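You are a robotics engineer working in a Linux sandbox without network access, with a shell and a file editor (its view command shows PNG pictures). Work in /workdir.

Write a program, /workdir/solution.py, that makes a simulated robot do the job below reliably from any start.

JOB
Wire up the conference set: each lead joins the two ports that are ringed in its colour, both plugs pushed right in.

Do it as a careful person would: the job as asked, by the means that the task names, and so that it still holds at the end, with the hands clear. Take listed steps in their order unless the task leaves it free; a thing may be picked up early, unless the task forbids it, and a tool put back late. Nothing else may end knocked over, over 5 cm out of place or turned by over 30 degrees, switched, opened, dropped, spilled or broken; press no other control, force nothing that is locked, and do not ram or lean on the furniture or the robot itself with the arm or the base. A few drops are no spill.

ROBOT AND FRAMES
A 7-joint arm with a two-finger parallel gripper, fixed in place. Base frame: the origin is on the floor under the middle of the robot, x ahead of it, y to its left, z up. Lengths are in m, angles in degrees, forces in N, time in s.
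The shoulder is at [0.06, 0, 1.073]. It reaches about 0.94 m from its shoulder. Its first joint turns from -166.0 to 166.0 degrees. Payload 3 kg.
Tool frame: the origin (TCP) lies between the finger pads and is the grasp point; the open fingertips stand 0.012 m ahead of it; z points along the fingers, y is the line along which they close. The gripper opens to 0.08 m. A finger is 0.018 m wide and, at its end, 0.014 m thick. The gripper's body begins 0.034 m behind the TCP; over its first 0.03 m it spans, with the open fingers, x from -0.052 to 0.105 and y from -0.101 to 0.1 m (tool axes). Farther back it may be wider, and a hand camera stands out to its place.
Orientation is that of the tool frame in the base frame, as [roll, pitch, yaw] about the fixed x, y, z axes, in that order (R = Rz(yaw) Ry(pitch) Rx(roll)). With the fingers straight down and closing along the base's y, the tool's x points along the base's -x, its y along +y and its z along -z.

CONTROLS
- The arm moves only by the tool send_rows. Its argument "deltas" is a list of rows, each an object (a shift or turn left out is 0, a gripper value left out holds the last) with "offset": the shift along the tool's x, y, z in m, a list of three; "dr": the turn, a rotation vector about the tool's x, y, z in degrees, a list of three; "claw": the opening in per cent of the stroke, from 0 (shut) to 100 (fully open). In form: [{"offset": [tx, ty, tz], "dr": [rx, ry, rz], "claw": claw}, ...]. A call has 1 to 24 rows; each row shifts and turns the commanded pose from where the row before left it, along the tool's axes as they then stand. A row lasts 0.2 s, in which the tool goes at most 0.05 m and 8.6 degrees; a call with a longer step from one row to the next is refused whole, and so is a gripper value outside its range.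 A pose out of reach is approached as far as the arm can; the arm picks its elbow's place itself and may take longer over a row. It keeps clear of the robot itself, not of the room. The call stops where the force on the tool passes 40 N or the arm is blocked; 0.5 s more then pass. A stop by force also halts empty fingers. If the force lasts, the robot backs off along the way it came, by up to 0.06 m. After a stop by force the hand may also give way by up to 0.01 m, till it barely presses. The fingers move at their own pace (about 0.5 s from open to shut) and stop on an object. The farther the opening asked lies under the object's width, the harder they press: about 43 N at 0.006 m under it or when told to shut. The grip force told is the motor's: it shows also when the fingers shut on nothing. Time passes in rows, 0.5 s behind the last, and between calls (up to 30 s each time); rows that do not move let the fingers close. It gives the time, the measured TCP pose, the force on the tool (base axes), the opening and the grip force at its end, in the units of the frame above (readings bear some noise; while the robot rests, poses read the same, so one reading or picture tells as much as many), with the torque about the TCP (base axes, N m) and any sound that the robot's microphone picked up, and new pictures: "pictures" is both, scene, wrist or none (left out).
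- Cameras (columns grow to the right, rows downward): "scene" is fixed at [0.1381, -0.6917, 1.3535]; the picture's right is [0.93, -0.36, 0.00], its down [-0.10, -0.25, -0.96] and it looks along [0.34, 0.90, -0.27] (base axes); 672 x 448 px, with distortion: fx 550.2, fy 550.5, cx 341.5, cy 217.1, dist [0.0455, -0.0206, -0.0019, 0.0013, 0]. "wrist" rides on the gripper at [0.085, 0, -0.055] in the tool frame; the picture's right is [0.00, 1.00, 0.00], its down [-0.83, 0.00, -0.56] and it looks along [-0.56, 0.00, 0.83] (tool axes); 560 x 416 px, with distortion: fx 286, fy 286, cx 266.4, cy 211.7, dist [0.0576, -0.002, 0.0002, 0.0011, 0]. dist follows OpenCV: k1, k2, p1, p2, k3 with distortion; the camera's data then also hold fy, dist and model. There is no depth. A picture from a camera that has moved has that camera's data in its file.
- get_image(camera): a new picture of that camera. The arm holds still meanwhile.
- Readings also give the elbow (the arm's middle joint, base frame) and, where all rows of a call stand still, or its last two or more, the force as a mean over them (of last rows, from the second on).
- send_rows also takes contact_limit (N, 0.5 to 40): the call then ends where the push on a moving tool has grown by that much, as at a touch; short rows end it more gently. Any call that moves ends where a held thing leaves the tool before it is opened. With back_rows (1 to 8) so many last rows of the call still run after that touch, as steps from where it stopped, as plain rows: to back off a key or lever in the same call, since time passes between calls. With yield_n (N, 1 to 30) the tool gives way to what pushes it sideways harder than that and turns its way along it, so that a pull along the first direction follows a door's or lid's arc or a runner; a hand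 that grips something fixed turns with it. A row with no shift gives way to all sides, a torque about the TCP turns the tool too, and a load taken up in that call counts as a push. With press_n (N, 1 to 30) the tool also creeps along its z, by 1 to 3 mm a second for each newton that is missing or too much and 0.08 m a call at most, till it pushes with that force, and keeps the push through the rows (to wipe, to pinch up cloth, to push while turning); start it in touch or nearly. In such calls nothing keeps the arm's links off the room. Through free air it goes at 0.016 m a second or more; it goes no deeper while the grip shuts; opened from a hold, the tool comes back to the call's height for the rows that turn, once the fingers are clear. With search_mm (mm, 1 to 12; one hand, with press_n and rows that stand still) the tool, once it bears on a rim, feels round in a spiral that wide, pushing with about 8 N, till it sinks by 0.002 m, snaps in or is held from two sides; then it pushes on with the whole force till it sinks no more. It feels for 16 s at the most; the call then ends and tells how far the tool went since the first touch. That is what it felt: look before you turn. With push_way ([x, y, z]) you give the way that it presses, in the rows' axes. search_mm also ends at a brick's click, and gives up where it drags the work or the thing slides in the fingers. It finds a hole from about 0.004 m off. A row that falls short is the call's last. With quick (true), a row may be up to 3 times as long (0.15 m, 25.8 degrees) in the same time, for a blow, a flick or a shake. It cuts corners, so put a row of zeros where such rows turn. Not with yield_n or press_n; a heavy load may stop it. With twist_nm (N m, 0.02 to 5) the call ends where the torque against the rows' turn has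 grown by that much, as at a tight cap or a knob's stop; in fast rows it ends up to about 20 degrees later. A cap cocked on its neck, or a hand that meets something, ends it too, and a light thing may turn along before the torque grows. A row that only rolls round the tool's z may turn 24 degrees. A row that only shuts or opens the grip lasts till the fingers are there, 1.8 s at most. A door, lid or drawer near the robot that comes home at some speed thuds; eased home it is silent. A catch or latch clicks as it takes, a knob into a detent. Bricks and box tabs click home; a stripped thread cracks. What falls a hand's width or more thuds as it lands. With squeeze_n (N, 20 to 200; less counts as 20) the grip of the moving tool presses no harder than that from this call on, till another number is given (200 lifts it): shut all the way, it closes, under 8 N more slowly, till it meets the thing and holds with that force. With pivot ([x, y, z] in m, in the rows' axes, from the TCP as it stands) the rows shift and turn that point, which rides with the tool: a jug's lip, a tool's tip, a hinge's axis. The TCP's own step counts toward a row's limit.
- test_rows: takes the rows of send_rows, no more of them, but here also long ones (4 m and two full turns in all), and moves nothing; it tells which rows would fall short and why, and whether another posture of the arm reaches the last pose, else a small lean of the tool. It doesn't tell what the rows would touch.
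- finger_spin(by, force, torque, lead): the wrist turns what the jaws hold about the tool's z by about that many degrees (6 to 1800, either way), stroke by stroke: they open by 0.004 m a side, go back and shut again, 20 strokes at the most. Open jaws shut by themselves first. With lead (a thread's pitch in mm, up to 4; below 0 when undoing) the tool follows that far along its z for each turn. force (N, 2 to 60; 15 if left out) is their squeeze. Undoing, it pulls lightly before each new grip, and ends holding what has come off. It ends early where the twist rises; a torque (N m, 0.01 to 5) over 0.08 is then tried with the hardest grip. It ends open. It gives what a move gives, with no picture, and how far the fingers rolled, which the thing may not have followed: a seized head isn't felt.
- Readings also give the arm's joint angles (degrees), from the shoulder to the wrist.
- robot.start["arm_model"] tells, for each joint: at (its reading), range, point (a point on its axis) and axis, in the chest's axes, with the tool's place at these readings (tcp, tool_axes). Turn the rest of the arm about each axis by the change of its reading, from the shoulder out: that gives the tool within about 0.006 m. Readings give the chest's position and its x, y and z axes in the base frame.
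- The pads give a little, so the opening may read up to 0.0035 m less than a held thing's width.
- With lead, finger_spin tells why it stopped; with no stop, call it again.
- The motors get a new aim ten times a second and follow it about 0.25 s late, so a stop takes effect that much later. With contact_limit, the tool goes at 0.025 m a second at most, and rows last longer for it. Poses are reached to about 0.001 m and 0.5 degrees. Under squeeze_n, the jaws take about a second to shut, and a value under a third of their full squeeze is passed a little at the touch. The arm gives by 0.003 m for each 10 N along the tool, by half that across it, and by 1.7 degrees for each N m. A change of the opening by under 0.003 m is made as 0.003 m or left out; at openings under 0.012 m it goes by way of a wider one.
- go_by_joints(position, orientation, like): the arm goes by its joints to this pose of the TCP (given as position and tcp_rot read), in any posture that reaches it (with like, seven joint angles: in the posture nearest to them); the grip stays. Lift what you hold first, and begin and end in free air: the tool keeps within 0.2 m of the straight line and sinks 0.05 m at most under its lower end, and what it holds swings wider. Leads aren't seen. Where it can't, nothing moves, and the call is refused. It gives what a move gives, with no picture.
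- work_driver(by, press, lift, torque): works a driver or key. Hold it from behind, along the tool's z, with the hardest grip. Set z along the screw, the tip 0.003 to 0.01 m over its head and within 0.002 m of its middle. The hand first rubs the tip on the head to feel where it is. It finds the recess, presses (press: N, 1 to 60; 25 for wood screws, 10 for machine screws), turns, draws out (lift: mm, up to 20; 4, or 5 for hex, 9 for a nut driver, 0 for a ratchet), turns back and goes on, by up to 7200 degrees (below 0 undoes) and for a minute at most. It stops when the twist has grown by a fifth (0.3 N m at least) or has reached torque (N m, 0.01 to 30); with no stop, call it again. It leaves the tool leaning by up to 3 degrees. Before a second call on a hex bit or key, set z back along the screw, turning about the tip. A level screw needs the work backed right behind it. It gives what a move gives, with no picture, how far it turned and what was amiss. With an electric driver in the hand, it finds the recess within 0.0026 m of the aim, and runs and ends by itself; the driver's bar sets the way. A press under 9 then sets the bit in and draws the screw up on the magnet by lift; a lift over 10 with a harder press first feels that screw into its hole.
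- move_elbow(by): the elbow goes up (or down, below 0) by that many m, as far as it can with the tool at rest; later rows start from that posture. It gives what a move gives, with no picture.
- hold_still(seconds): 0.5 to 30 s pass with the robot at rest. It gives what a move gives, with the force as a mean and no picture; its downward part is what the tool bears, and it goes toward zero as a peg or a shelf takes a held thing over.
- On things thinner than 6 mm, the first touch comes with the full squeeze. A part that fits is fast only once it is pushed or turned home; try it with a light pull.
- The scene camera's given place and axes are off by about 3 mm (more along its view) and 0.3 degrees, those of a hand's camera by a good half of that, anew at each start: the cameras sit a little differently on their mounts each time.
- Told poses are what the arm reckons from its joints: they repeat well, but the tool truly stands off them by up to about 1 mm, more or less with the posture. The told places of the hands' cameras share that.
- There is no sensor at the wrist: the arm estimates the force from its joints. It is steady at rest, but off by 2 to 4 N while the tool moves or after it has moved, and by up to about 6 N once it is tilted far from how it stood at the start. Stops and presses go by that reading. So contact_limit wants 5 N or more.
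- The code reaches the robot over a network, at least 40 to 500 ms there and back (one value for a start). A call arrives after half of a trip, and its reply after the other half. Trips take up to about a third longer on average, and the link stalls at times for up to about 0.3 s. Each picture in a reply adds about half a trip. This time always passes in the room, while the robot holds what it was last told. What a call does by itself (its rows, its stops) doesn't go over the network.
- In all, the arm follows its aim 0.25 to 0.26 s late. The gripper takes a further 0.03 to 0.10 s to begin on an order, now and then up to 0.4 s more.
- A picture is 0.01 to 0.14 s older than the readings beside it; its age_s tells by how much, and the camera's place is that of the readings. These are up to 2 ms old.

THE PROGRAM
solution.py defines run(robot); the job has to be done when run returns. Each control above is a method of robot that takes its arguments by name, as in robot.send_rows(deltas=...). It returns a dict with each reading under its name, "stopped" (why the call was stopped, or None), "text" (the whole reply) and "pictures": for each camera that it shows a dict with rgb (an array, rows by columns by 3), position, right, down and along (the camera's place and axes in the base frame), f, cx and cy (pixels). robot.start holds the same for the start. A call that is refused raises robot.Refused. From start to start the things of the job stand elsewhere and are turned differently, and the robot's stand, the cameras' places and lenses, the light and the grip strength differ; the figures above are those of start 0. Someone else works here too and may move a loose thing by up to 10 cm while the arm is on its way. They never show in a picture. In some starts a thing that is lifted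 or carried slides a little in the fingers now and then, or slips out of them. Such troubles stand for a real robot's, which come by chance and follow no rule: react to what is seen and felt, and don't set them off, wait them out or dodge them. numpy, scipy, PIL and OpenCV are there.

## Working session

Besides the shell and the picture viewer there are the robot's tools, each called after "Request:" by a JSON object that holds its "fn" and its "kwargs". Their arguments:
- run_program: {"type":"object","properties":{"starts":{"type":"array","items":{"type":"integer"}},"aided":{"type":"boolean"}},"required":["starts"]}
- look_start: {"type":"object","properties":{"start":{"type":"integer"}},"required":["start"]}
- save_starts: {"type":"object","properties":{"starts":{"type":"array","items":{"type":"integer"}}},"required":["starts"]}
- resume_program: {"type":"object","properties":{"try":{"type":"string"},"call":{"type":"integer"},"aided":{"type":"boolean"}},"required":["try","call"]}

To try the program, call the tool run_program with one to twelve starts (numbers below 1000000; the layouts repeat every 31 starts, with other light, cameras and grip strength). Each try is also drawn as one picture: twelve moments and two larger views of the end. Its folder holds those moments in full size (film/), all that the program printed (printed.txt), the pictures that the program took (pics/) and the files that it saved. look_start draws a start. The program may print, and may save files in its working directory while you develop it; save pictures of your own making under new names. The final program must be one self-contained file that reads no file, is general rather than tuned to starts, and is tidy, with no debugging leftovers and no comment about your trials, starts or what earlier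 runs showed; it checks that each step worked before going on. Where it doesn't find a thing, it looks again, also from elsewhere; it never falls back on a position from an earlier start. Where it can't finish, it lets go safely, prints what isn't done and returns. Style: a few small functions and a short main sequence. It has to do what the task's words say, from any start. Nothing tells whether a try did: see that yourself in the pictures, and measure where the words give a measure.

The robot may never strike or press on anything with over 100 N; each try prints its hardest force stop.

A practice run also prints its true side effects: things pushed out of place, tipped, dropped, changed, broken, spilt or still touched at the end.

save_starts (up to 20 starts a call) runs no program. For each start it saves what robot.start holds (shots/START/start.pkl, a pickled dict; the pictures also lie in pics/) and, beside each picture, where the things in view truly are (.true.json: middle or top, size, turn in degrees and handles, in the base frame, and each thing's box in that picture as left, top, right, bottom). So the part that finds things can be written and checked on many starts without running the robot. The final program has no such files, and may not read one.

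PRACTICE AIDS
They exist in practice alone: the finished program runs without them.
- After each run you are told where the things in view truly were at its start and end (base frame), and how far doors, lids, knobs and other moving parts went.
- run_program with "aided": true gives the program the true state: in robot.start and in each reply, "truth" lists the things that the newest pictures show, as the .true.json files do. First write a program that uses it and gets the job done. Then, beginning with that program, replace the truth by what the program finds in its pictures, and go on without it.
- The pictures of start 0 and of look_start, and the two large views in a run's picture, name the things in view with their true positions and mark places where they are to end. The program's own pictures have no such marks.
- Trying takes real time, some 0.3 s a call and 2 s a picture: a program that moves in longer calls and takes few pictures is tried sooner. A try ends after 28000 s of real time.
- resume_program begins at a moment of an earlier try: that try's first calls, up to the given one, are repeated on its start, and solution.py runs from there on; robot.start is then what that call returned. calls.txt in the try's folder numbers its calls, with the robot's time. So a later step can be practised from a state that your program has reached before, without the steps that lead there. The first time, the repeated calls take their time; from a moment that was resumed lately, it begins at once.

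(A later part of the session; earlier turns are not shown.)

View /workdir/viz/extra.png

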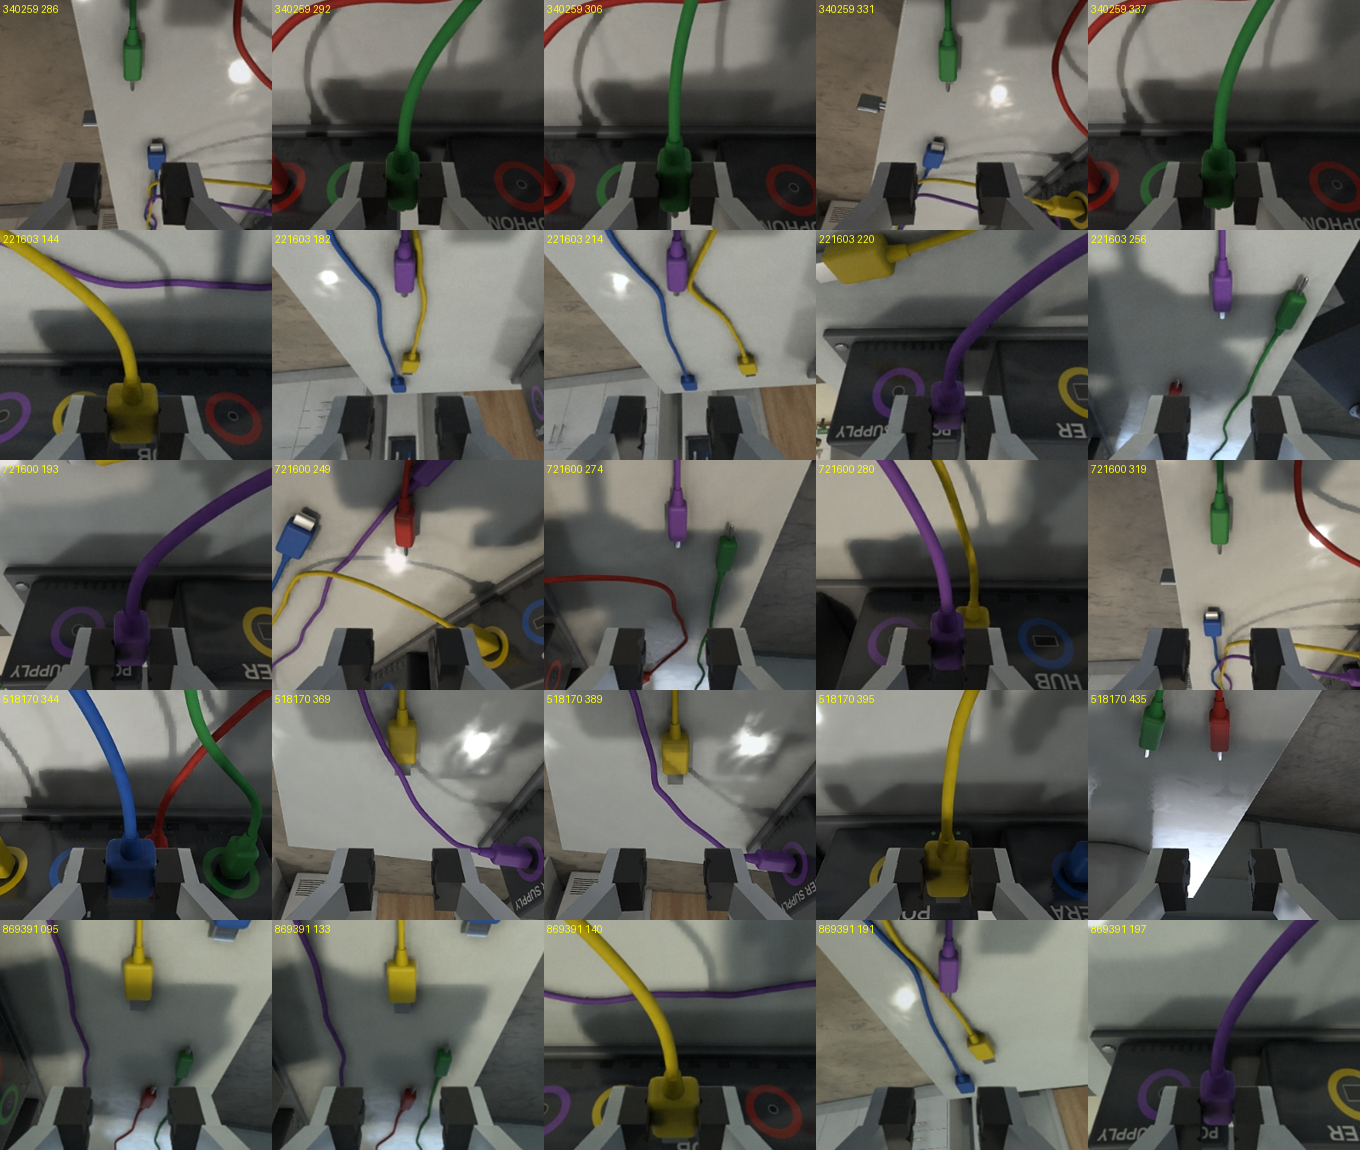

